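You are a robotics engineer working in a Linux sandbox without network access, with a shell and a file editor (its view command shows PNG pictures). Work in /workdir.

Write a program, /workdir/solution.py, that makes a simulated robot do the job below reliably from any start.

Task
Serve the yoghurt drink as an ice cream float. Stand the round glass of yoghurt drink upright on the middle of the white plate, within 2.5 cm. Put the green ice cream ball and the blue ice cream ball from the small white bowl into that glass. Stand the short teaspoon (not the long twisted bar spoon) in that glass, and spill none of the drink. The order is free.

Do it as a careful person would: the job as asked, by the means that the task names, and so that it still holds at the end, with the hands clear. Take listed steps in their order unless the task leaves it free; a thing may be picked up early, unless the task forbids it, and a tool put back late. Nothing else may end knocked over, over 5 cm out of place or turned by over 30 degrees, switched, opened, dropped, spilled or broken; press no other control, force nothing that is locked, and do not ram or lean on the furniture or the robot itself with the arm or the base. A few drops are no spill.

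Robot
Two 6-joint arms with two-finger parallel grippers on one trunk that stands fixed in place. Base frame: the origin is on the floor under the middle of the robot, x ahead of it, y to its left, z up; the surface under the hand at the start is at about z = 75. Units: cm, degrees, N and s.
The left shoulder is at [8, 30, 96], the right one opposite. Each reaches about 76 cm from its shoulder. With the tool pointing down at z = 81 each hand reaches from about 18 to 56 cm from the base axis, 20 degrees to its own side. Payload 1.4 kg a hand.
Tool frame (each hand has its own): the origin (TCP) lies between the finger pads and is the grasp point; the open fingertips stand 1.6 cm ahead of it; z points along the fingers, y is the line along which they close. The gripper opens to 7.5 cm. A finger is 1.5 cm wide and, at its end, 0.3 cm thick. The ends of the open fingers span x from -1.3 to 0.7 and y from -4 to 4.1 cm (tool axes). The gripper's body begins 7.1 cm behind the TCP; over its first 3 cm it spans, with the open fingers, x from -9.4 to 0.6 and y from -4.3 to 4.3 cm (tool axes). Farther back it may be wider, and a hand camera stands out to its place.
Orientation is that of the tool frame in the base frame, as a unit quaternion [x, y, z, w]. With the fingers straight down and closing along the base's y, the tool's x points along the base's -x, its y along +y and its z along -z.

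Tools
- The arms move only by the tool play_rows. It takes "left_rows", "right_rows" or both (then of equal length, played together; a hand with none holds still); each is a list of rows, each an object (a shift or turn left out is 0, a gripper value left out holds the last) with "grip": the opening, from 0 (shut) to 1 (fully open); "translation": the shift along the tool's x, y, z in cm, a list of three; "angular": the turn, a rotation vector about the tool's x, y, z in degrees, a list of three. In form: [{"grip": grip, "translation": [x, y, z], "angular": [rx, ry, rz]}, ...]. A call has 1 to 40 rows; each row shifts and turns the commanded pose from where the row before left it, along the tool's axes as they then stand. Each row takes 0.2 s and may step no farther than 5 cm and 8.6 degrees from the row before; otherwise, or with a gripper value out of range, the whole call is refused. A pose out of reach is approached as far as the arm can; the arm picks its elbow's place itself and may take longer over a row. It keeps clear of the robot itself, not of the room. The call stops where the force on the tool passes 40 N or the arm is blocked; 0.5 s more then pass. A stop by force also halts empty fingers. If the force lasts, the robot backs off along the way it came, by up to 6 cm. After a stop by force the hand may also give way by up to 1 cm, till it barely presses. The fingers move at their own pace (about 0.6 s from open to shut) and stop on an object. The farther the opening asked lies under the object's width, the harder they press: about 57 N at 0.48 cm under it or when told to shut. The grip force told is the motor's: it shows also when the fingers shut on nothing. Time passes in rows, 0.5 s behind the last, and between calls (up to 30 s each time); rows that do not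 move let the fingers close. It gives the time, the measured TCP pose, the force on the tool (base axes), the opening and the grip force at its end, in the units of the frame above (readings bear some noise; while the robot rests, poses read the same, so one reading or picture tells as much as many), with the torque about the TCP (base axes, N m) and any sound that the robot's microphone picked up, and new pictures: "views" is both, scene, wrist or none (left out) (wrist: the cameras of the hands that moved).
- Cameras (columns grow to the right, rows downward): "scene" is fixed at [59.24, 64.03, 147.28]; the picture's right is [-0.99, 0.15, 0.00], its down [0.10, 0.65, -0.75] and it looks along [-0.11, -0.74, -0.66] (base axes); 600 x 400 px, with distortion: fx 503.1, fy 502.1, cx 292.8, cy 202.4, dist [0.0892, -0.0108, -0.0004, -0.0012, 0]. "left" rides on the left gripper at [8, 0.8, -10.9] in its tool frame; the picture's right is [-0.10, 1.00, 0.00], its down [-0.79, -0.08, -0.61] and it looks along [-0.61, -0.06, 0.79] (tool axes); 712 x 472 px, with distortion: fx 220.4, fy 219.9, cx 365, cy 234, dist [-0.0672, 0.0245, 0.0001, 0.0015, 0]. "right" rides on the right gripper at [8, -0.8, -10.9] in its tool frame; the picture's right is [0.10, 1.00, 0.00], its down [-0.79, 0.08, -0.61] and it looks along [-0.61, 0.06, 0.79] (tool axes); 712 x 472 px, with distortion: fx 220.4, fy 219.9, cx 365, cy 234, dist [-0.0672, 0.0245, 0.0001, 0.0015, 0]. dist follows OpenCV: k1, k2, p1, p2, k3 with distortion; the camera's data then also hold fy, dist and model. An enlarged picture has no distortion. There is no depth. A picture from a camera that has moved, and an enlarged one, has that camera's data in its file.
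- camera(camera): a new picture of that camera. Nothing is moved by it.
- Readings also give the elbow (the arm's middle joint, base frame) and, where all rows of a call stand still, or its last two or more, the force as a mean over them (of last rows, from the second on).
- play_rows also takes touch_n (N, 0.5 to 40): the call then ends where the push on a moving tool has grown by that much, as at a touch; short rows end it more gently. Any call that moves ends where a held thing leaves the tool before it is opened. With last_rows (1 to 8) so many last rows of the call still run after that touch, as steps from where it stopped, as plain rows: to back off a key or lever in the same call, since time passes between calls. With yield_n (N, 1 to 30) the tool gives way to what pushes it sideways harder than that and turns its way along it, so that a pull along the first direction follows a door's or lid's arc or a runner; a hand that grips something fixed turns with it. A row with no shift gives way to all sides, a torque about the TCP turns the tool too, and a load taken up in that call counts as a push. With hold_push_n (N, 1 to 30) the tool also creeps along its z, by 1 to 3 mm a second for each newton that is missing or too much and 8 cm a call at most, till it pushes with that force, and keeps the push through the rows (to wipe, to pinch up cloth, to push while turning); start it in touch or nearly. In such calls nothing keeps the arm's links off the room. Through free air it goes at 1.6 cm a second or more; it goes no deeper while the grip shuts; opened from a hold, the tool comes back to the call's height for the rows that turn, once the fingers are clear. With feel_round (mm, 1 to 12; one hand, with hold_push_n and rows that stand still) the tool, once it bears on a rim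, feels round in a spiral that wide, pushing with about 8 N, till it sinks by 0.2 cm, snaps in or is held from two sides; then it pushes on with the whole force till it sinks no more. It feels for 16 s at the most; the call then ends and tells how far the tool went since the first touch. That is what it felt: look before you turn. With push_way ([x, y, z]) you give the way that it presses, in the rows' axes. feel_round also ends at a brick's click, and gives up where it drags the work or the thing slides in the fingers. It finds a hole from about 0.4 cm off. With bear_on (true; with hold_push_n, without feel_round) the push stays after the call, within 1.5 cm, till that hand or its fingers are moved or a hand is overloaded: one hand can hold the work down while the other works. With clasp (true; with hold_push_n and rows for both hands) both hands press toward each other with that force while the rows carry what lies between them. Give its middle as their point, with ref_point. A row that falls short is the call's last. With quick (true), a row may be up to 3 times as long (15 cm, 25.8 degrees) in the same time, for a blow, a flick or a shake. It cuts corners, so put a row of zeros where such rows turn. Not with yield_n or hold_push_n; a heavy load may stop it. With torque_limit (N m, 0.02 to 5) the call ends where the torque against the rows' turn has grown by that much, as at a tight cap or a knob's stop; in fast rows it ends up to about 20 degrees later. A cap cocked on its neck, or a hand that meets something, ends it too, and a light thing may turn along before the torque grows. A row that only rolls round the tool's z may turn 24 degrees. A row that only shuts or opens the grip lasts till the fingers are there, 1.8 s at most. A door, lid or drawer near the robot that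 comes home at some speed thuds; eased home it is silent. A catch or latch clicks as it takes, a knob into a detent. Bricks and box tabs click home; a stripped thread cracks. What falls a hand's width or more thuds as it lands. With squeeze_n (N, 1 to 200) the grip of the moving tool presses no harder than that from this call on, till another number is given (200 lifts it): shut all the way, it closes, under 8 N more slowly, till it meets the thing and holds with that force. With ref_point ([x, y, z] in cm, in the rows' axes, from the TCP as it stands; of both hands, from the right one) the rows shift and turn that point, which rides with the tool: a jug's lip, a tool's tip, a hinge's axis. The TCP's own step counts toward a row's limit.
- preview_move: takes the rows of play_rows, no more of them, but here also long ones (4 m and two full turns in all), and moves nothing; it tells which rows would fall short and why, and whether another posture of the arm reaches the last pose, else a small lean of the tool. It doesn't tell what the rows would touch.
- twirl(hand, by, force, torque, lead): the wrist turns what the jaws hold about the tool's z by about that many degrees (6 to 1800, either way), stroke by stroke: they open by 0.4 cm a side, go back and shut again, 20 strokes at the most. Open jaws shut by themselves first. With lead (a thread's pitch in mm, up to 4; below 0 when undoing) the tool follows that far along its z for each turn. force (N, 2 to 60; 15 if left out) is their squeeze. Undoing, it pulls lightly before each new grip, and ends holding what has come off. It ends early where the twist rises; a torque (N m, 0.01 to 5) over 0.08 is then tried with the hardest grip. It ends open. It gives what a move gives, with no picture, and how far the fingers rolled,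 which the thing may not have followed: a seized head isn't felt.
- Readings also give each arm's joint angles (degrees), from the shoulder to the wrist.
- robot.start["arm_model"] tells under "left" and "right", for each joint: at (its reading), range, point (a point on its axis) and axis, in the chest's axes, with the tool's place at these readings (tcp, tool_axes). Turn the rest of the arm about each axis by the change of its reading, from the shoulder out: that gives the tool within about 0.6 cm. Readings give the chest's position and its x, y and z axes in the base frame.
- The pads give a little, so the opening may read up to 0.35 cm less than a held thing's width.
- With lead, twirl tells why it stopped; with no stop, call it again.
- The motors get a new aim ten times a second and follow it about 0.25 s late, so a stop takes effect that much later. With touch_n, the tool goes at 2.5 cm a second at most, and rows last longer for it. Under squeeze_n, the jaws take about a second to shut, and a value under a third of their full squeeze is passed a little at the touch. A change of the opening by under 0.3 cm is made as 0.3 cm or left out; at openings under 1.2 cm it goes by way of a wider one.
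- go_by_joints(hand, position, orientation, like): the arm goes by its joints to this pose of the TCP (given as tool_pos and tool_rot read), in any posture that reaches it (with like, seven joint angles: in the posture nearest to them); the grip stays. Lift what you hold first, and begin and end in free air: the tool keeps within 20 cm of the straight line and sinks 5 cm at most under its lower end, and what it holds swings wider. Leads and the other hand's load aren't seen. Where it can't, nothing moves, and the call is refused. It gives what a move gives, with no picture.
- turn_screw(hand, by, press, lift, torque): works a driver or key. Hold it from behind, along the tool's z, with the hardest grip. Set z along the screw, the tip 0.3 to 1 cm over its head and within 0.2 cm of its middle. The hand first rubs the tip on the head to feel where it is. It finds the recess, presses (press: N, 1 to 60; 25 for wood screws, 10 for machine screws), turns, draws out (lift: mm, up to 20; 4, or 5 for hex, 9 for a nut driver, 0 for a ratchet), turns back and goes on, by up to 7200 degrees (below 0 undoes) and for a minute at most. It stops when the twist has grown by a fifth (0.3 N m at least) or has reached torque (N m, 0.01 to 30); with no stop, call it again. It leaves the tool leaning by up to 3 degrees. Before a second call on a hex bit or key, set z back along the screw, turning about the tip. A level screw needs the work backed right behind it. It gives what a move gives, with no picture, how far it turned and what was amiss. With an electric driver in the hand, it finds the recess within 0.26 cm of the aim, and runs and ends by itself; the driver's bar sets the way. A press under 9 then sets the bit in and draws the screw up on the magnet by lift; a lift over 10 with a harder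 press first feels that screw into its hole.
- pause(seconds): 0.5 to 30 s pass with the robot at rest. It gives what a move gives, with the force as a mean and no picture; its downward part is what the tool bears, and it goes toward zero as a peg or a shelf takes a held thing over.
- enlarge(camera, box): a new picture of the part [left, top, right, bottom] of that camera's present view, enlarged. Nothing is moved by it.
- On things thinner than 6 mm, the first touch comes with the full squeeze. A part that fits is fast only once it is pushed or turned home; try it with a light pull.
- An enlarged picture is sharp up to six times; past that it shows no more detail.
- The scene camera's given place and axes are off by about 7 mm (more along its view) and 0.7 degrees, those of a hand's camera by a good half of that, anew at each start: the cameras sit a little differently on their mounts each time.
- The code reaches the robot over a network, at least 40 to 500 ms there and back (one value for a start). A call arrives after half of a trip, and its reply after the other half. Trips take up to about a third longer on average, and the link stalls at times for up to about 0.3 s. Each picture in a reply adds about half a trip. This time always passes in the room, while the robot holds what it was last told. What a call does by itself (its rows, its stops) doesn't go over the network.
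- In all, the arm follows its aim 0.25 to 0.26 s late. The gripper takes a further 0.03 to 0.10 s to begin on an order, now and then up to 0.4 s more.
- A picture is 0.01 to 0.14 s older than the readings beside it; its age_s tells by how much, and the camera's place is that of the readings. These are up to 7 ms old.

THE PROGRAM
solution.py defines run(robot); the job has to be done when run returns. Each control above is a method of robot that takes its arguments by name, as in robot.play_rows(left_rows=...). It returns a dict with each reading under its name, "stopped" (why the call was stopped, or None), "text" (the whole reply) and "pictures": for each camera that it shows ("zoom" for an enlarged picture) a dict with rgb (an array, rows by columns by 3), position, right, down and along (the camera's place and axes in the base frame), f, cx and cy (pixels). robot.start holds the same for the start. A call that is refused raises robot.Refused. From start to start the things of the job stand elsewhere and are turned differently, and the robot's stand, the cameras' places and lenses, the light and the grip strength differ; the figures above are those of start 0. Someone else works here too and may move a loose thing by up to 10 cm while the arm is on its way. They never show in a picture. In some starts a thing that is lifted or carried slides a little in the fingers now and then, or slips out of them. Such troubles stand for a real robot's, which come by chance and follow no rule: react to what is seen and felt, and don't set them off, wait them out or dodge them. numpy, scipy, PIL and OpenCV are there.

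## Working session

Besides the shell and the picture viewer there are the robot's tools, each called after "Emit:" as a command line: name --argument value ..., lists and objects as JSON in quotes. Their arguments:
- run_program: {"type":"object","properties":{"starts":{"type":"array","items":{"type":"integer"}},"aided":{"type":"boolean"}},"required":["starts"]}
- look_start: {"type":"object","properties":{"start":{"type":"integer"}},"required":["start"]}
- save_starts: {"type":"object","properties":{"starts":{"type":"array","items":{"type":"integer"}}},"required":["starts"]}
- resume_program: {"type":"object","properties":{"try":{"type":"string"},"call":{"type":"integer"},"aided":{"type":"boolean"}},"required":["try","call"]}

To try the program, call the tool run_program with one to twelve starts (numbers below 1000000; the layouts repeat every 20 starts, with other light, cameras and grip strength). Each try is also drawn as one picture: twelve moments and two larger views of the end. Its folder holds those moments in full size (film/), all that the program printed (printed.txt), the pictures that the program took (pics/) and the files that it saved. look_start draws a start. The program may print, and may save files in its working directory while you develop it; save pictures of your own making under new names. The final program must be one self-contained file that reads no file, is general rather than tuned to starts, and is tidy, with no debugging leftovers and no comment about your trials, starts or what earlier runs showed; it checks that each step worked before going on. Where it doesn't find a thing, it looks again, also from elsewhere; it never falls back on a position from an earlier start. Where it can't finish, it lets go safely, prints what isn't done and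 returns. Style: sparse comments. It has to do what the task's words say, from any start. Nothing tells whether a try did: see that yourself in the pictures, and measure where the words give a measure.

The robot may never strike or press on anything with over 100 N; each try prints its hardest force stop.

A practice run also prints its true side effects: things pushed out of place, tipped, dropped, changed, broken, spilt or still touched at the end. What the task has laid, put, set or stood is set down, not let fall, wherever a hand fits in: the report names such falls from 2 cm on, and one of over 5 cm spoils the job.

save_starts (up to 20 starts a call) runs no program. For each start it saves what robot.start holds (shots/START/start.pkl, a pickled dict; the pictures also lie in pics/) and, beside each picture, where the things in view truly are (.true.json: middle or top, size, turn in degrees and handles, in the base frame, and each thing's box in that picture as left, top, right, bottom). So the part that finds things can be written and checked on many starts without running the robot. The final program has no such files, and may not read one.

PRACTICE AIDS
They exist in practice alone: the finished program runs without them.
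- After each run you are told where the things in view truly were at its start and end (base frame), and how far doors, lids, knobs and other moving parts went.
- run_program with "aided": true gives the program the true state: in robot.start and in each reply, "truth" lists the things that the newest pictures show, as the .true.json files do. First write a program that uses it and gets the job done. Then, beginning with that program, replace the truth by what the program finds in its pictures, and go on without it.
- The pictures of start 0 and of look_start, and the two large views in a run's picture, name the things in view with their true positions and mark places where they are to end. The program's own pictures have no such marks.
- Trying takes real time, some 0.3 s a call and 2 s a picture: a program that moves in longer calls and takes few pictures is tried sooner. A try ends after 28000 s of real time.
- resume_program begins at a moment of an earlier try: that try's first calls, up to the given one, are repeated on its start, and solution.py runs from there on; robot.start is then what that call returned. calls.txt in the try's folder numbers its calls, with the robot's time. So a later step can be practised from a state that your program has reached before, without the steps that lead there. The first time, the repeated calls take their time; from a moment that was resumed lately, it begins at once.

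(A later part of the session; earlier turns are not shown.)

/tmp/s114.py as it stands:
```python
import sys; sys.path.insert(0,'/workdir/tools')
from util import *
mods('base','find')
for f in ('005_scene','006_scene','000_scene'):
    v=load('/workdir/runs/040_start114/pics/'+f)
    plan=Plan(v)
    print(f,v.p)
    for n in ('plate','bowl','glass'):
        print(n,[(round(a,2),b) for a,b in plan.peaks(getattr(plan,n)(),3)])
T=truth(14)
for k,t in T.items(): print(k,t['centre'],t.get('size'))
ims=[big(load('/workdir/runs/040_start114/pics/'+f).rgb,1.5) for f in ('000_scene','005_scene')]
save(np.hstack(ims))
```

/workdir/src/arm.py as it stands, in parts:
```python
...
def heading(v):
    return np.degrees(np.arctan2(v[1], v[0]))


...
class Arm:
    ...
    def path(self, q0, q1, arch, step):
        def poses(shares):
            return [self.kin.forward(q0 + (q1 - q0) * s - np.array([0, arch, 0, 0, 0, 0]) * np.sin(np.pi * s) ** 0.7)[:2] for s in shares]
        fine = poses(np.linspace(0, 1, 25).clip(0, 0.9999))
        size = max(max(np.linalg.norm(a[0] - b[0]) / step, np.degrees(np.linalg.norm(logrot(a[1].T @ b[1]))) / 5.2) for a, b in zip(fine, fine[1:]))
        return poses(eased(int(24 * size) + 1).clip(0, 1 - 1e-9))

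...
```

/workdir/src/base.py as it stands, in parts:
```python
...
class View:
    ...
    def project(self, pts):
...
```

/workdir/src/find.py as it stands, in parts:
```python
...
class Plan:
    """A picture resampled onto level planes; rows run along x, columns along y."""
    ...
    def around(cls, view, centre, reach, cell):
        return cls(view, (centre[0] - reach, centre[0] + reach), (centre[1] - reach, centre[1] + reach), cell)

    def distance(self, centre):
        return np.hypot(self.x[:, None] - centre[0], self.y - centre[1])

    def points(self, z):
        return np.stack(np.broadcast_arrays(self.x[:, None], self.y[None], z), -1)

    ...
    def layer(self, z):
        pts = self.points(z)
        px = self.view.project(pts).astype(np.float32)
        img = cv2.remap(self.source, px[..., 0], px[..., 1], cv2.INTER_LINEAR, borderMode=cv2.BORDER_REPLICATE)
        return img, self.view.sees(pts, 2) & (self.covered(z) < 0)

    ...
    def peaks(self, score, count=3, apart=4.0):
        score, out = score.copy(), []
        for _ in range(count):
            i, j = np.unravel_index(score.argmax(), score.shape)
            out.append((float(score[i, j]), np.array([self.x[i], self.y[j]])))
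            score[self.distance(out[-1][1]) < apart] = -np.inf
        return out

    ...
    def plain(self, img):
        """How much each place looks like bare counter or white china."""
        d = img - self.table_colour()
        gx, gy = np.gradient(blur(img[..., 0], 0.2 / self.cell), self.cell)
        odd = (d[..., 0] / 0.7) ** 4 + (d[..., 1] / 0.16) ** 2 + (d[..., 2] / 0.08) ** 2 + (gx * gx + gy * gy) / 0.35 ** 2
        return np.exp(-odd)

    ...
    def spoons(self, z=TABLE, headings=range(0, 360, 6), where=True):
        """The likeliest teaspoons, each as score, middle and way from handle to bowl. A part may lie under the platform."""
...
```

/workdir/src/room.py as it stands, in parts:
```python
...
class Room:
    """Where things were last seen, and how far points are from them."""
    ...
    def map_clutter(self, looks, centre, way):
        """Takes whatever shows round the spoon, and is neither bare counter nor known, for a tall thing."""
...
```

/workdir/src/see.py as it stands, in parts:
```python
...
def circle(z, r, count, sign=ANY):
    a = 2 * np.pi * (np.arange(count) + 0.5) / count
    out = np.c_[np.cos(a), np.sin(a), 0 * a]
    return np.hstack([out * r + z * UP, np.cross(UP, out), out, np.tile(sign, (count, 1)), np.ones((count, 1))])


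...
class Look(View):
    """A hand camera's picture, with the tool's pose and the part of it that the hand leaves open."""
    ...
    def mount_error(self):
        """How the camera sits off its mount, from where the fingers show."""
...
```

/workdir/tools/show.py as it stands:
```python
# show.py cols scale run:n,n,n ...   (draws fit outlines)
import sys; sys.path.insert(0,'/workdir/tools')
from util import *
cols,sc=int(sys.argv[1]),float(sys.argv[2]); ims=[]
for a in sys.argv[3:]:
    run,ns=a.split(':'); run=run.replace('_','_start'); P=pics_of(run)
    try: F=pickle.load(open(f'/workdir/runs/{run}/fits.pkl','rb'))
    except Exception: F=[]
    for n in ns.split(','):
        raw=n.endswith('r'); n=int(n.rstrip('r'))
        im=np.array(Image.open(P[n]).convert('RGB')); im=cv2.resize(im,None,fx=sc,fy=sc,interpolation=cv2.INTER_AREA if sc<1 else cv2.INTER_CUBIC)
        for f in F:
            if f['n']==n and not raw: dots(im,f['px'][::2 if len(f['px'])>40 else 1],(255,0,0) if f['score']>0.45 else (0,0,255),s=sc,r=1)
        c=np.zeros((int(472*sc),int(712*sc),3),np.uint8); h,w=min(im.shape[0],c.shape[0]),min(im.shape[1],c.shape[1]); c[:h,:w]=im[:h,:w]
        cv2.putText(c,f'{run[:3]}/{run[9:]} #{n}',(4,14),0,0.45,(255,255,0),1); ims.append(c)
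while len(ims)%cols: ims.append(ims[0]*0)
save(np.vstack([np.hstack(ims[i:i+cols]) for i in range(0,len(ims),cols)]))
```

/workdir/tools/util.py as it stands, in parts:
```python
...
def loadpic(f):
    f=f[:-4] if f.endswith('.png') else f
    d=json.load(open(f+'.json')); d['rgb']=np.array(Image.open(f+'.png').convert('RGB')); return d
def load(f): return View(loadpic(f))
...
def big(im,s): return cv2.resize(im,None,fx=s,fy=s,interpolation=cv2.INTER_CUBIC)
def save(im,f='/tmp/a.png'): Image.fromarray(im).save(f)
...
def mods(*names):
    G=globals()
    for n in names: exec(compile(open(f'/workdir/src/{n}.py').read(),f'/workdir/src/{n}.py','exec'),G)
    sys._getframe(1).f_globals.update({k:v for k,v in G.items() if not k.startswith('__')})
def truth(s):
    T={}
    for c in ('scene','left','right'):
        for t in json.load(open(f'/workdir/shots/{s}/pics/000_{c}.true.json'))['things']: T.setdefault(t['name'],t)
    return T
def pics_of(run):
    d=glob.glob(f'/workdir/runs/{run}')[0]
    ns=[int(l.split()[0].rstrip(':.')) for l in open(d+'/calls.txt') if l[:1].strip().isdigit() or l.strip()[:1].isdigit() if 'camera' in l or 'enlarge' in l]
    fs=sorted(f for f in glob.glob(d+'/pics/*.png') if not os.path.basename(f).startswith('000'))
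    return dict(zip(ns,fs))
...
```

View /tmp/a.png

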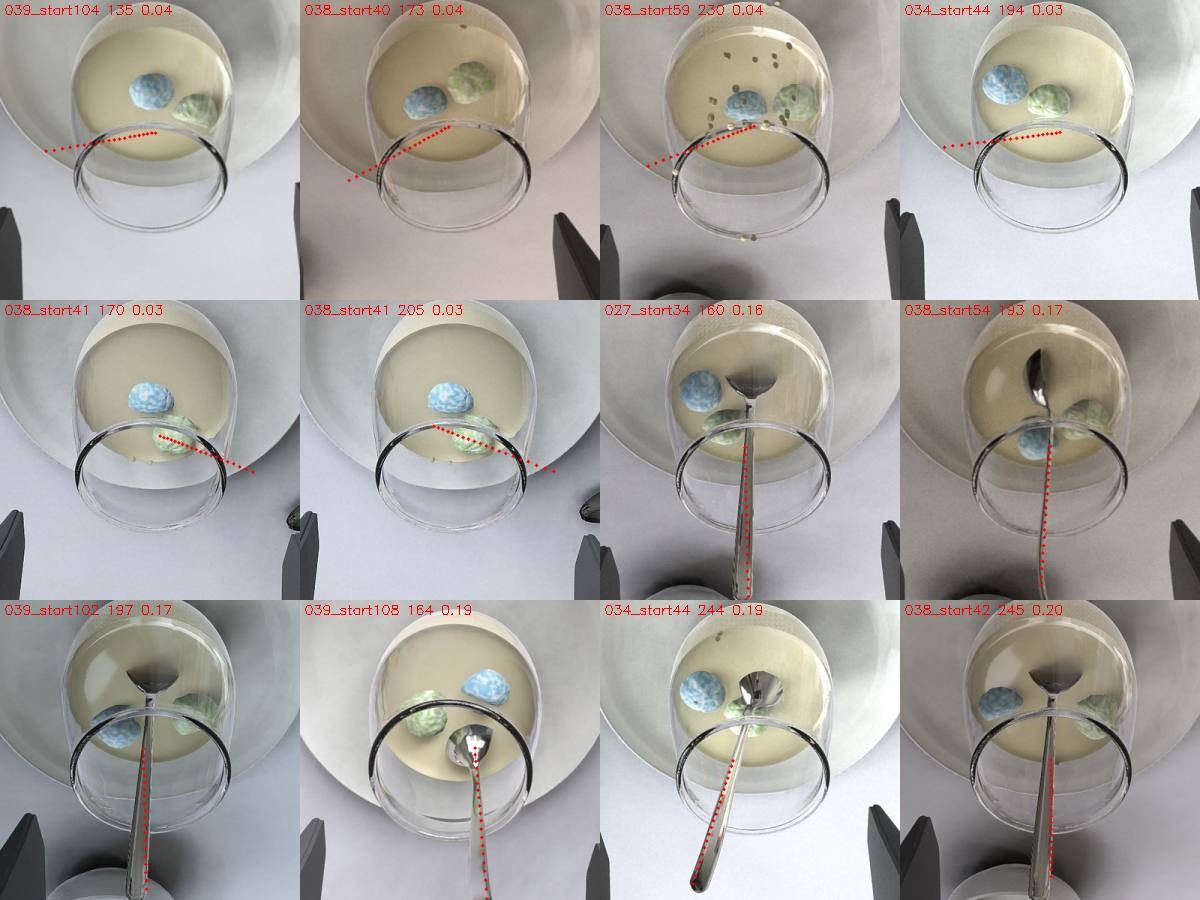

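```bash
cd /workdir && sed -i "s/for k,t in T.items(): print(k,t\['centre'\],t.get('size'))/for k,t in T.items(): print(k,t)/" /tmp/s114.py && python3 /tmp/s114.py | cut -c1-200
```

```text
005_scene [ 26.99 -73.97 140.21]
plate [(0.4, array([34.4, -5.2])), (0.35, array([37.4, -8.2])), (0.33, array([ 25.2, -24.6]))]
bowl [(0.52, array([70.4, 53. ])), (0.48, array([ 69.2, -14. ])), (0.44, array([75.2, 37.6]))]
glass [(1.27, array([ 70.6, -10.6])), (0.72, array([43.6, 28.4])), (0.66, array([44.8, 38.4]))]
006_scene [ 26.99 -73.97 140.21]
plate [(0.38, array([34.2, -5.2])), (0.37, array([37.4, -8.2])), (0.34, array([ 25.2, -24.6]))]
bowl [(0.52, array([70.4, 53. ])), (0.49, array([ 68.8, -13.8])), (0.43, array([75.2, 37.6]))]
glass [(1.29, array([ 70.6, -10.6])), (0.7, array([43.6, 28.4])), (0.66, array([61. , 52.4]))]
000_scene [ 26.99 -73.97 140.21]
plate [(1.06, array([28.4, -4.6])), (0.5, array([ 35. , -29.2])), (0.35, array([35.8, 49.2]))]
bowl [(0.94, array([ 34.8, -28.8])), (0.55, array([37.8, 43.6])), (0.53, array([70.4, 53. ]))]
glass [(1.27, array([ 70.6, -10.6])), (0.63, array([61. , 52.4])), (0.51, array([62.2, 57.4]))]
round glass {'name': 'round glass', 'centre': [70.2, -10.9, 79.6], 'size': [8.1, 8.0, 9.2], 'yaw': -90.0, 'tilt': 0, 'foot_top_z': [75.0, 84.2], 'box': [427, 281, 489, 351]}
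side plate {'name': 'side plate', 'centre': [27.4, -4.3, 76.0], 'size': [17.0, 16.7, 2.0], 'yaw': 16.0, 'tilt': 0, 'foot_top_z': [75.0, 77.0], 'box': [203, 168, 291, 234]}
green ice cream ball {'name': 'green ice cream ball', 'centre': [33.0, -31.0, 76.7], 'size': [2.4, 2.4, 2.4], 'yaw': -90.0, 'tilt': 0, 'foot_top_z': [75.5, 77.9], 'box': [177, 314, 193, 328]}
blue ice cream ball {'name': 'blue ice cream ball', 'centre': [35.0, -27.0, 76.7], 'size': [2.4, 2.4, 2.4], 'yaw': -90.0, 'tilt': 0, 'foot_top_z': [75.5, 77.9], 'box': [203, 300, 218, 314]}
teaspoon {'name': 'teaspoon', 'centre': [24.2, 15.3, 75.7], 'size': [14.0, 2.9, 1.4], 'yaw': -152.0, 'tilt': 0, 'foot_top_z': [75.0, 76.4], 'handles': [[25.9, 16.2, 75.7]], 'box': [253, 135, 317, 144]
glass {'name': 'glass', 'top': [70.2, -10.9, 75.4], 'size': [4.8, 4.8], 'yaw': -90.0}
small bowl {'name': 'small bowl', 'centre': [34.0, -29.0, 77.3], 'size': [11.6, 11.6, 4.7], 'yaw': -90.0, 'tilt': 0, 'foot_top_z': [75.0, 79.7], 'box': [157, 274, 233, 343]}
mug {'name': 'mug', 'centre': [42.0, 29.5, 79.7], 'size': [11.6, 7.8, 9.5], 'yaw': 110.0, 'tilt': 0, 'foot_top_z': [75.0, 84.5], 'handles': [[40.2, 34.5, 80.5]], 'box': [369, 88, 412, 147]}
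paper straw {'name': 'paper straw', 'centre': [42.3, 48.1, 85.8], 'size': [19.7, 0.6, 0.6], 'yaw': -84.0, 'tilt': 84, 'foot_top_z': [76.0, 95.7], 'box': [428, 6, 436, 32]}
tall glass {'name': 'tall glass', 'centre': [44.0, 40.0, 82.5], 'size': [6.4, 6.2, 15.0], 'yaw': -90.0, 'tilt': 0, 'foot_top_z': [75.0, 90.0], 'box': [402, 41, 440, 116]}
```

View /tmp/a.png

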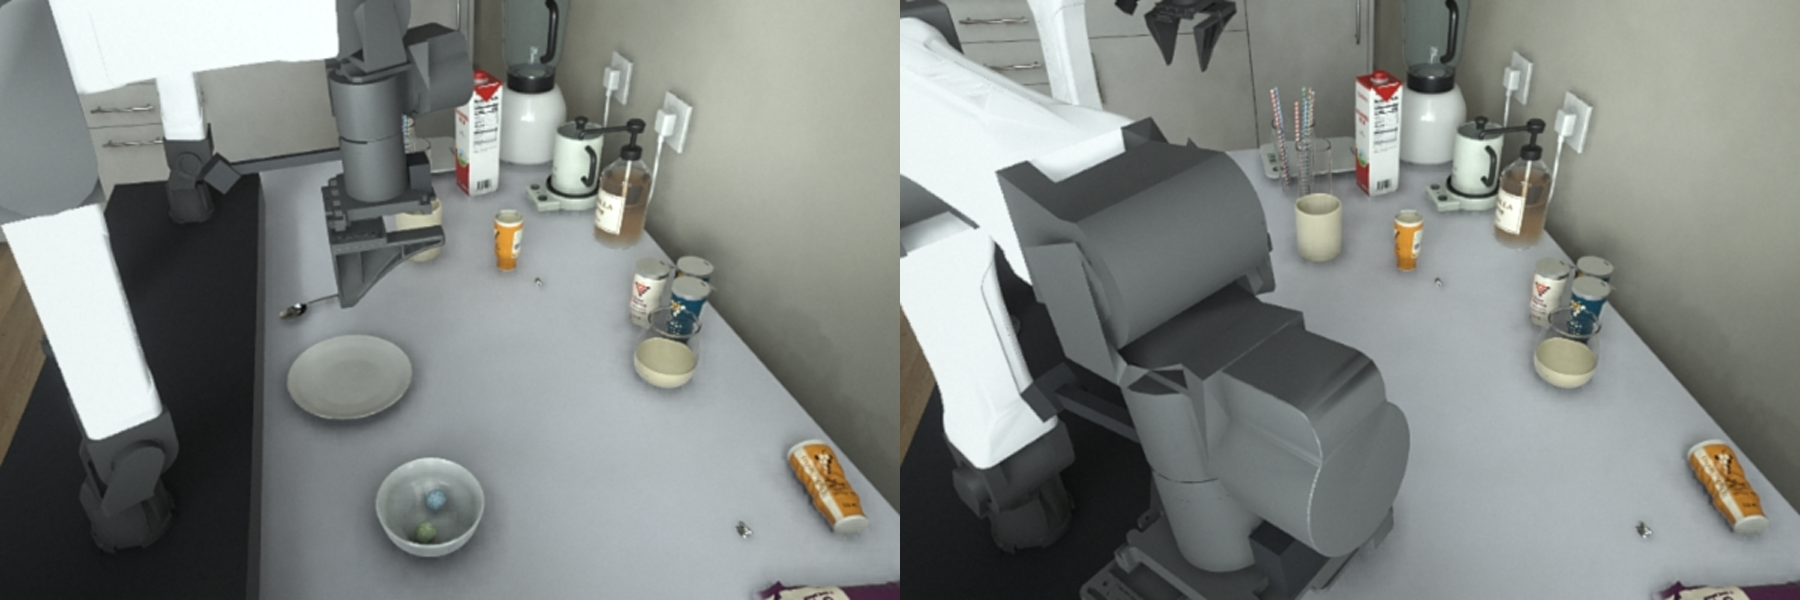

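```bash
cd /workdir && cat > /tmp/cams.py <<'E'
import sys; sys.path.insert(0,'/workdir/tools')
from util import *
from multiprocessing import Pool
mods('base','find')
NAMES={'plate':'side plate','bowl':'small bowl','glass':'round glass'}
def tr(s):
    T={}
    for k in (s%20,s%20+20,s%20+40):
        for n,t in truth(k).items(): T.setdefault(n,t)
    return T
def one(a):
    tag,s,f=a
    v=load(f); plan=Plan(v); T=tr(s); out=[]
    for n in NAMES:
        c=np.array(T[NAMES[n]]['centre'][:2]); pk=plan.peaks(getattr(plan,n)(),4,5.0)
        good=max([a for a,b in pk if np.linalg.norm(b-c)<4],default=0); bad=max([(a,tuple(b.round())) for a,b in pk if np.linalg.norm(b-c)>=4])
        out.append((good,bad))
    return tag,s,v.p,out
if __name__=='__main__':
    jobs=[]; seen=set()
    for d in sorted(glob.glob('/workdir/runs/0[234]*_start*'),reverse=True):
        s=int(d.split('start')[1])
        fs=sorted(glob.glob(d+'/pics/*_scene.png'))
        if s in seen or len(fs)<2: continue
        seen.add(s); jobs+=[('start',s,fs[0]),('park',s,fs[1])]
    with Pool(os.cpu_count()) as p: R=p.map(one,jobs)
    pickle.dump(R,open('/tmp/cams.pkl','wb'))
    D={}
    for tag,s,p,o in R: D.setdefault(s,{})[tag]=(p,o)
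    for s in sorted(D,key=lambda s:(D[s]['start'][0][1])):
        p=D[s]['start'][0]
        print(s,p.round(),' | '.join(' '.join(f'{g:.2f}/{b[0]:.2f}' for g,b in D[s][t][1]) for t in ('start','park')))
E
nproc; time python3 /tmp/cams.py
```

```text
2
114 [ 27. -74. 140.] 1.06/0.50 0.94/0.55 1.27/0.63 | 0.00/0.40 0.00/0.52 1.27/0.72
101 [ 41. -72. 139.] 1.18/0.44 0.98/0.50 1.24/0.74 | 1.18/0.43 0.98/0.44 1.22/0.86
2 [ 59. -70. 138.] 1.16/0.51 0.93/0.44 1.02/0.59 | 1.16/0.46 0.94/0.43 1.03/0.72
119 [ 62. -70. 137.] 1.10/0.53 1.00/0.43 1.06/0.55 | 1.11/0.51 1.01/0.43 1.03/0.60
41 [ 44. -70. 142.] 1.14/0.45 0.99/0.50 1.17/0.78 | 1.13/0.42 0.98/0.43 1.16/0.80
54 [ 55. -70. 145.] 1.06/0.51 1.02/0.43 0.97/0.64 | 1.08/0.49 1.03/0.44 0.96/0.68
45 [ 55. -69. 138.] 0.85/0.55 1.06/0.46 1.03/0.64 | 0.87/0.51 1.06/0.46 1.02/0.67
21 [ 71. -68. 137.] 0.94/0.49 0.80/0.43 1.05/0.64 | 0.97/0.47 0.84/0.41 1.05/0.63
29 [ 42. -66. 191.] 0.93/0.43 0.87/0.46 0.95/0.69 | 0.92/0.43 0.87/0.47 0.95/0.76
56 [ 59. -64. 141.] 0.96/0.51 1.02/0.43 1.03/0.66 | 0.98/0.50 1.03/0.41 1.04/0.65
44 [ 67. -61. 144.] 0.99/0.51 0.85/0.42 1.16/0.67 | 1.01/0.48 0.87/0.41 1.15/0.65
59 [ 72. -60. 146.] 1.05/0.54 0.97/0.41 1.00/0.64 | 1.06/0.51 0.98/0.40 0.99/0.62
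52 [ 57. -59. 147.] 1.16/0.52 1.03/0.40 1.01/0.62 | 1.17/0.51 1.04/0.42 1.05/0.60
14 [ 70. -58. 152.] 1.08/0.56 0.94/0.43 0.98/0.73 | 1.10/0.53 0.94/0.44 0.97/0.67
106 [ 74. -58. 137.] 1.08/0.55 0.97/0.44 1.02/0.62 | 1.09/0.50 0.99/0.41 1.02/0.57
107 [ 56. -57. 153.] 1.12/0.44 1.01/0.48 0.97/0.81 | 1.14/0.40 1.02/0.46 0.95/0.72
53 [ 51. -55. 149.] 1.10/0.48 0.98/0.40 1.12/0.62 | 1.07/0.47 0.99/0.45 1.09/0.69
20 [ 71. -51. 153.] 0.83/0.55 1.03/0.43 1.10/0.48 | 0.77/0.52 1.04/0.44 1.10/0.48
105 [ 76. -50. 152.] 0.97/0.56 0.87/0.45 1.26/0.62 | 1.03/0.53 0.87/0.46 1.25/0.57
47 [ 82. -50. 151.] 0.99/0.43 0.93/0.41 1.16/0.69 | 1.02/0.39 0.93/0.42 1.16/0.67
118 [ 70. -47. 157.] 1.06/0.49 0.90/0.43 1.23/0.75 | 1.04/0.47 0.92/0.44 1.22/0.75
9 [ 39. -45. 162.] 0.93/0.46 0.99/0.44 1.09/0.65 | 0.92/0.47 0.98/0.45 1.10/0.77
104 [ 70. -43. 160.] 1.04/0.54 0.93/0.41 1.33/0.58 | 1.08/0.49 0.94/0.42 1.30/0.53
115 [ 77. -42. 163.] 1.01/0.34 0.75/0.40 1.21/0.79 | 1.00/0.48 1.01/0.39 1.26/0.71
113 [ 63. -42. 159.] 0.74/0.54 1.04/0.40 1.16/0.81 | 0.73/0.52 1.04/0.41 1.18/0.76
109 [ 81. -37. 162.] 1.13/0.47 1.01/0.43 1.05/0.85 | 1.14/0.46 1.02/0.43 1.06/0.84
34 [ 76. -36. 165.] 0.85/0.48 0.89/0.43 1.28/0.75 | 0.96/0.49 0.89/0.43 1.27/0.68
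49 [ 28. -34. 169.] 0.89/0.47 1.01/0.42 1.04/0.75 | 0.89/0.49 1.02/0.42 1.04/0.83
42 [ 77. -32. 165.] 0.88/0.54 1.01/0.43 1.22/0.68 | 0.87/0.50 1.01/0.44 1.21/0.67
110 [ 72. -31. 165.] 1.16/0.50 0.97/0.45 1.27/0.74 | 1.17/0.49 0.98/0.46 1.25/0.72
48 [ 68.  41. 163.] 0.65/0.45 0.79/0.45 0.99/0.28 | 0.65/0.39 0.76/0.41 1.01/0.27
100 [ 73.  43. 161.] 0.94/0.52 0.90/0.44 1.17/0.28 | 0.95/0.50 0.88/0.44 1.19/0.25
46 [ 72.  43. 166.] 0.93/0.50 0.88/0.47 1.28/0.36 | 0.92/0.52 0.84/0.47 1.24/0.37
103 [ 82.  47. 156.] 0.88/0.53 0.71/0.48 1.02/0.32 | 0.87/0.49 0.69/0.49 1.01/0.33
22 [ 71.  47. 161.] 0.98/0.51 0.86/0.45 1.15/0.41 | 0.96/0.49 0.84/0.43 1.14/0.40
108 [ 77.  48. 153.] 0.98/0.56 0.72/0.50 1.21/0.59 | 0.99/0.53 0.67/0.51 1.18/0.57
58 [ 50.  49. 163.] 0.80/0.53 0.87/0.50 0.93/0.31 | 0.78/0.49 0.88/0.45 0.98/0.32
32 [ 68.  50. 162.] 0.83/0.56 0.73/0.46 1.34/0.30 | 0.98/0.54 0.75/0.47 1.30/0.30
102 [ 68.  51. 159.] 0.97/0.51 0.77/0.47 0.99/0.31 | 0.99/0.49 0.76/0.45 1.00/0.31
51 [ 72.  51. 153.] 0.68/0.56 0.81/0.49 1.29/0.47 | 0.69/0.54 0.74/0.48 1.28/0.48
117 [ 77.  52. 164.] 1.01/0.47 0.74/0.48 1.29/0.34 | 1.01/0.44 0.75/0.49 1.27/0.30
116 [ 62.  53. 160.] 0.98/0.54 0.85/0.50 1.18/0.31 | 0.97/0.51 0.82/0.44 1.18/0.31
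43 [ 77.  53. 154.] 0.91/0.53 0.75/0.49 1.16/0.50 | 0.92/0.51 0.72/0.48 1.16/0.50
111 [ 71.  53. 152.] 0.78/0.44 0.78/0.50 0.65/0.38 | 0.78/0.43 0.71/0.49 0.66/0.40
57 [ 50.  55. 159.] 0.94/0.44 0.72/0.40 0.95/0.24 | 0.89/0.44 0.82/0.46 1.05/0.29
40 [ 76.  56. 148.] 1.02/0.57 0.78/0.52 1.15/0.60 | 0.98/0.53 0.76/0.50 1.14/0.60
112 [ 63.  57. 153.] 0.96/0.53 0.71/0.54 1.06/0.38 | 0.99/0.49 0.84/0.52 1.08/0.41
12 [ 54.  62. 158.] 0.93/0.51 0.74/0.49 1.04/0.38 | 0.90/0.48 0.76/0.49 1.01/0.38
50 [ -0.  65. 137.] 0.67/0.43 0.77/0.53 1.35/0.43 | 0.58/0.46 0.38/0.47 1.29/0.45
55 [ 69.  68. 149.] 0.90/0.52 0.73/0.47 1.08/0.61 | 0.90/0.50 0.76/0.45 1.09/0.57
real	0m24.932s
user	0m35.329s
sys	0m11.407s
```

```bash
cd /workdir && cat runs/040_start112/printed.txt | cut -c1-200; python3 - <<'E'
import sys; sys.path.insert(0,'/workdir/tools')
from util import *
P=pics_of('040_start112')
for n,f in P.items():
    if n>150:
        d=json.load(open(f[:-4]+'.json')); print(n,os.path.basename(f),np.round(d['position']),np.round(d['along'],2))
for k,t in truth(12).items(): print(k,t.get('centre'),t.get('yaw'),t.get('size'))
E
awk '$1>150' runs/040_start112/calls.txt | awk '{printf "%s:%s:%s ", $1,$2,substr($4,1,3)}'
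```

```text
the glass is not there yet: the left arm halted: stopped in row 6 (left hand): the held thing left the tool; the commanded pose is now the measured one
the teaspoon is not there yet: the left arm halted: stopped in row 11 (left hand): the held thing left the tool; the commanded pose is now the measured one
trying again: the left hand met something
trying again: the left hand met something
trying again: the teaspoon is not where it was
152 184_left.png [ 29.  27. 101.] [ 0.83 -0.21 -0.51]
154 186_left.png [ 33.  25. 100.] [ 0.36  0.18 -0.92]
156 188_left.png [32. 25. 93.] [ 0.35  0.2  -0.92]
172 206_left.png [ 22.  29. 101.] [ 0.75 -0.13 -0.65]
174 208_left.png [ 29.  28. 101.] [ 0.85 -0.15 -0.51]
176 210_left.png [ 35.  28. 100.] [ 0.21  0.11 -0.97]
181 216_left.png [ 21.  29. 101.] [ 0.75 -0.13 -0.65]
183 218_left.png [ 30.  28. 101.] [ 0.84 -0.15 -0.51]
185 220_left.png [ 34.  28. 100.] [ 0.27  0.16 -0.95]
190 226_left.png [ 21.  29. 101.] [ 0.74 -0.13 -0.66]
192 228_left.png [ 30.  28. 101.] [ 0.85 -0.15 -0.51]
194 231_left.png [29. 22. 98.] [ 0.51  0.36 -0.78]
196 233_left.png [28. 22. 91.] [ 0.5   0.36 -0.79]
199 236_left.png [ 21.  29. 101.] [ 0.74 -0.14 -0.65]
201 238_left.png [ 21.  32. 101.] [ 0.86  0.03 -0.51]
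203 241_left.png [25. 31. 99.] [ 0.14  0.37 -0.92]
205 243_left.png [24. 32. 93.] [ 0.14  0.37 -0.92]
217 256_left.png [24. 25. 99.] [ 0.13 -0.99 -0.07]
220 259_left.png [25. 21. 99.] [ 0.12 -0.99 -0.07]
229 269_left.png [25. 17. 95.] [ 0.12 -0.99 -0.06]
240 281_left.png [ 16.  19. 102.] [ 0.48 -0.66 -0.58]
241 282_zoom.png [ 16.  19. 102.] [ 0.48 -0.66 -0.58]
round glass [70.2, 4.1, 79.6] -90.0 [8.1, 8.0, 9.2]
side plate [26.4, 7.6, 76.0] -98.0 [17.0, 16.7, 2.0]
green ice cream ball [33.0, -16.0, 76.7] -90.0 [2.4, 2.4, 2.4]
blue ice cream ball [35.0, -12.0, 76.7] -90.0 [2.4, 2.4, 2.4]
teaspoon [33.2, 24.2, 75.7] -142.0 [14.0, 2.9, 1.4]
glass None -90.0 [4.8, 4.8]
small bowl [34.0, -14.0, 77.3] -90.0 [11.6, 11.6, 4.7]
mug [42.0, 44.5, 79.7] 110.0 [11.6, 7.8, 9.5]
bar spoon [38.0, -40.0, 75.4] -90.0 [29.0, 2.4, 0.7]
151:276.9:pla 152:277.2:cam 153:280.7:pla 154:281.0:cam 155:284.1:pla 156:284.4:cam 157:286.6:pla 158:287.8:pla 159:289.0:pla 160:290.3:pla 161:291.5:pla 162:292.7:pla 163:293.9:pla 164:297.8:pla 165:299.5:pla 166:301.3:pla 167:303.3:pla 168:306.7:pla 169:308.5:pau 170:309.9:pla 171:313.0:pla 172:313.3:cam 173:318.3:pla 174:318.6:cam 175:322.5:pla 176:322.8:cam 177:325.9:pla 178:327.5:pla 179:329.3:pla 180:332.6:pla 181:333.0:cam 182:338.9:pla 183:339.2:cam 184:342.9:pla 185:343.1:cam 186:346.4:pla 187:347.8:pla 188:349.8:pla 189:353.0:pla 190:353.4:cam 191:358.9:pla 192:359.2:cam 193:362.9:pla 194:363.2:cam 195:366.8:pla 196:367.1:cam 197:370.2:pla 198:373.1:pla 199:373.4:cam 200:378.8:pla 201:379.1:cam 202:383.4:pla 203:383.7:cam 204:386.8:pla 205:387.2:cam 206:389.3:pla 207:390.6:pla 208:391.8:pla 209:393.0:pla 210:394.2:pla 211:395.6:pla 212:396.9:pla 213:400.7:pla 214:402.7:pla 215:406.2:pla 216:413.6:pla 217:413.9:cam 218:417.9:pla 219:419.0:pla 220:419.3:cam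 221:422.9:pla 222:424.3:pla 223:425.8:pla 224:427.2:pla 225:428.6:pla 226:430.0:pla 227:431.4:pla 228:432.9:pla 229:433.2:cam 230:437.9:pla 231:439.2:pla 232:440.4:pla 233:441.6:pla 234:442.9:pla 235:444.1:pla 236:446.0:pla 237:448.2:pla 238:449.6:pla 239:452.4:pla 240:452.8:cam 241:454.0:enl 242:456.6:pla 243:461.4:pla 
```

View /workdir/runs/040_start112/film.png

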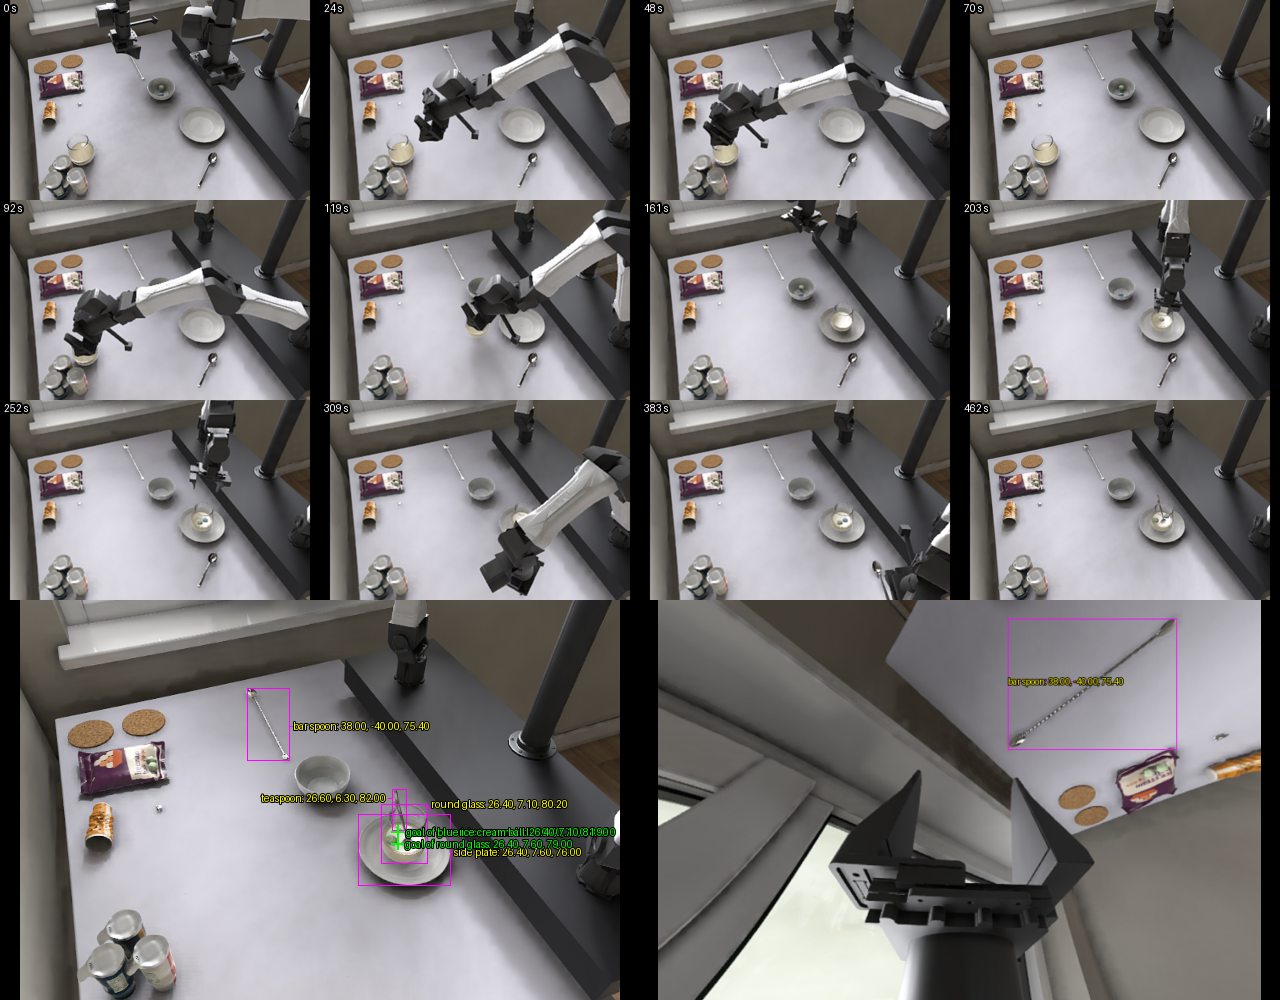

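```bash
cd /workdir && python3 tools/show.py 3 0.8 040_112:152,154,172,174,176,185,194,196,203; ls runs/040_start112/film
```

```text
00_0s.png
01_24s.png
02_48s.png
03_70s.png
04_92s.png
05_119s.png
06_161s.png
07_203s.png
08_252s.png
09_309s.png
10_383s.png
11_462s.png
```

View /tmp/a.png

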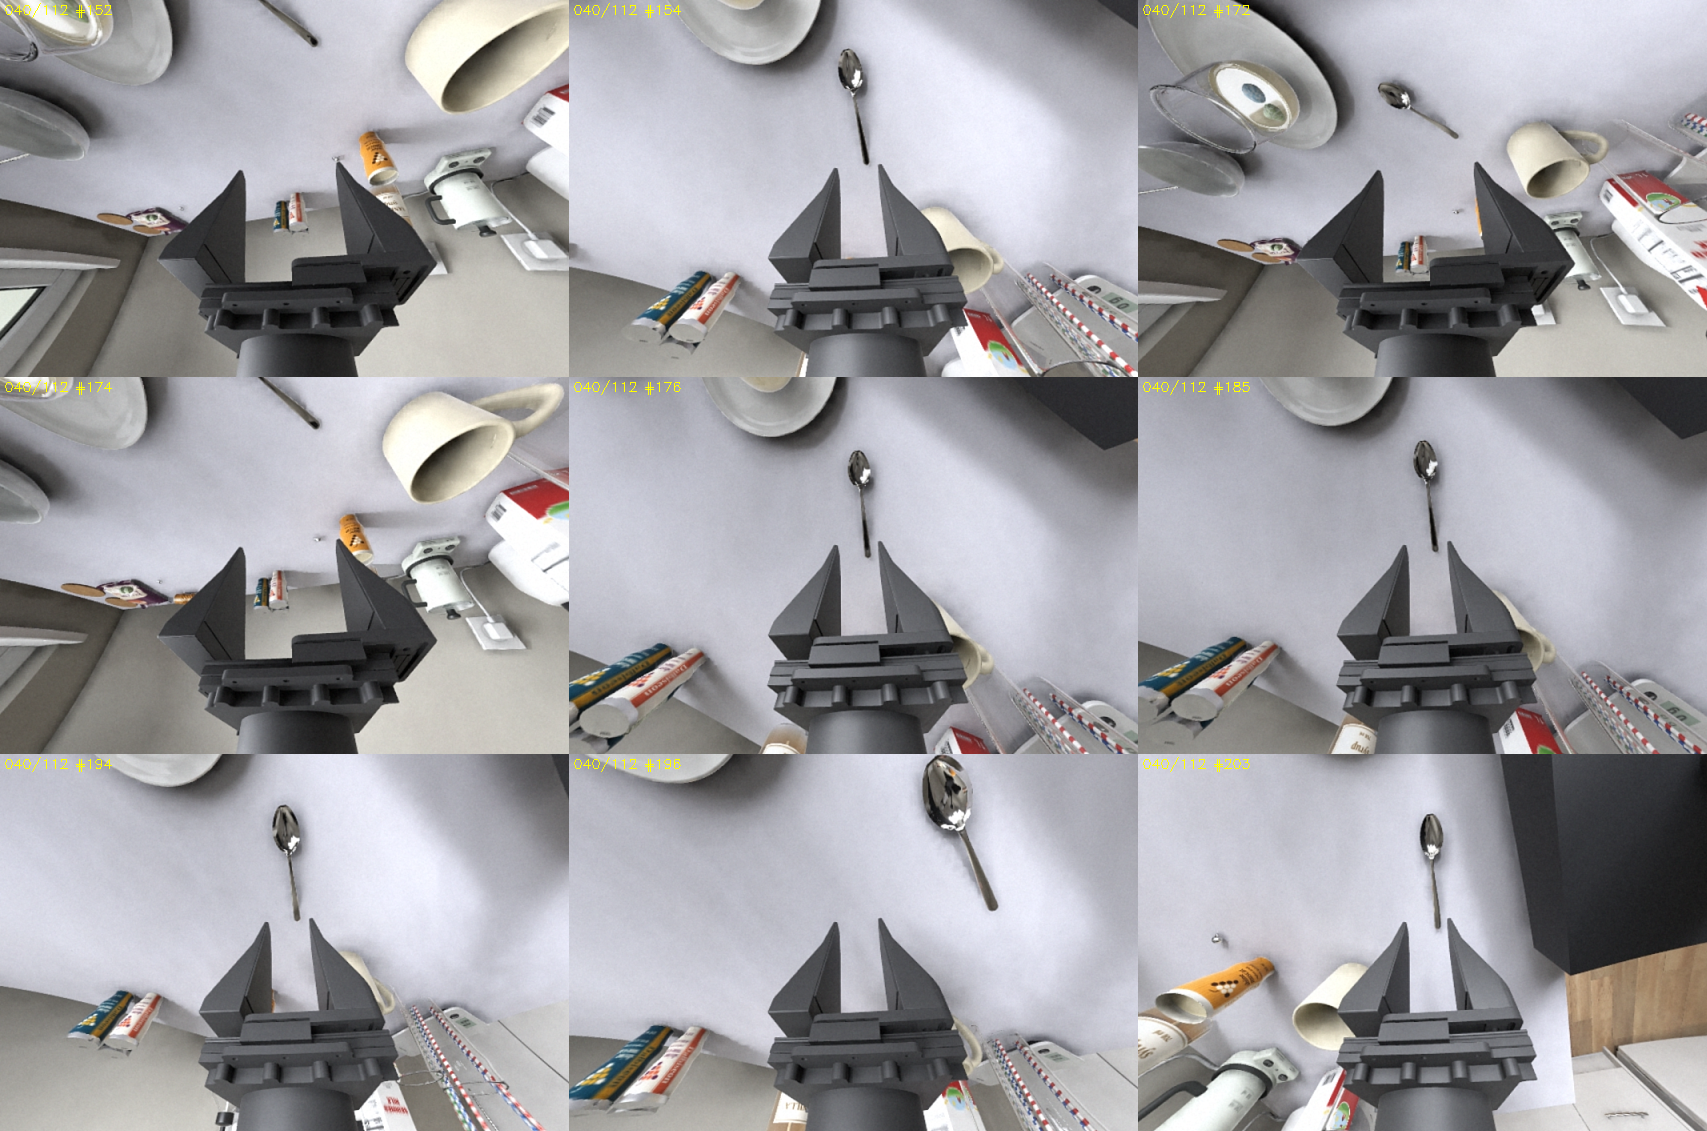

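```bash
cd /workdir && cat >> tools/util.py <<'E'
def rawlook(run,n,width=7.5):
    """A Look from a final run's picture (no fits.pkl)."""
    run=run.replace('_','_start') if 'start' not in run else run
    f=pics_of(run)[n]; side='left' if 'left' in f else 'right'
    st=pickle.load(open('/workdir/shots/0/start.pkl','rb'))
    R=Rot.from_quat(st[side+'_tool_rot']).as_matrix(); p=np.array(st[side+'_tool_pos'])
    v=View(st['pictures'][side]); mount={'p':R.T@(v.p-p),'R':R.T@v.R,'error':np.zeros(4)}
    mount['error'],sc=Look(loadpic(f'/workdir/runs/{run}/pics/000_{side}'),mount,7.5).mount_error()
    return Look(loadpic(f),mount,width)
E
cat > /tmp/c112.py <<'E'
import sys; sys.path.insert(0,'/workdir/tools')
from util import *
mods('base','find','fit','see','arm','room')
ims=[]
for a,b in ((150,152),(172,174),(181,183),(190,192)):
    L=[rawlook('040_112',n) for n in (a,b)]
    plan=Plan.around(L[0],np.array([33,24,75]),24,0.125)
    sc,c,w=next(plan.spoons(75,range(0,360,6),plan.distance([33,24])<13))
    print(a,sc,c,heading(w),L[0].tcp,L[1].tcp)
    room=Room(); room.at={'plate':np.array([26.4,7.6,75]),'glass':np.array([26.4,7.1,75.6]),'bowl':np.array([34,-14,75.])}
    room.map_clutter(L,c,w)
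    row=[]
    for look in L:
        plan=Plan.around(look,c,26,0.25); pts=plan.points(75); px=look.project(pts).astype(np.float32)
        im=cv2.remap(look.rgb,px[...,0],px[...,1],1); img,seen=plan.layer(75); im[~seen]//=4
        row+= [im, np.dstack([(plan.plain(img)*255*seen).astype(np.uint8)]*3)]
    m=row[0].copy()
    if room.clutter is not None: m[room.clutter[2]==0]=(255,0,0)
    cv2.circle(m,(int((44.5-plan.y[0])/.25),int((42-plan.x[0])/.25)),16,(0,255,0))
    ims.append(np.hstack(row+[m]))
save(big(np.vstack(ims),1.3))
E
python3 /tmp/c112.py
```

```text
150 0.6627020239830017 [34.25 25.   75.  ] -144.0 [30.3  25.09 91.85] [40.38 23.88 93.69]
172 0.7932584881782532 [34.75 27.   75.  ] -138.00000000000003 [32.27 27.51 91.69] [40.8  26.28 93.65]
181 0.7827300429344177 [34.75 27.   75.  ] -138.00000000000003 [30.89 27.67 91.65] [40.87 26.34 93.58]
190 0.7907007932662964 [34.88 27.   75.  ] -138.00000000000003 [31.04 27.65 91.63] [41.   26.24 93.68]
```

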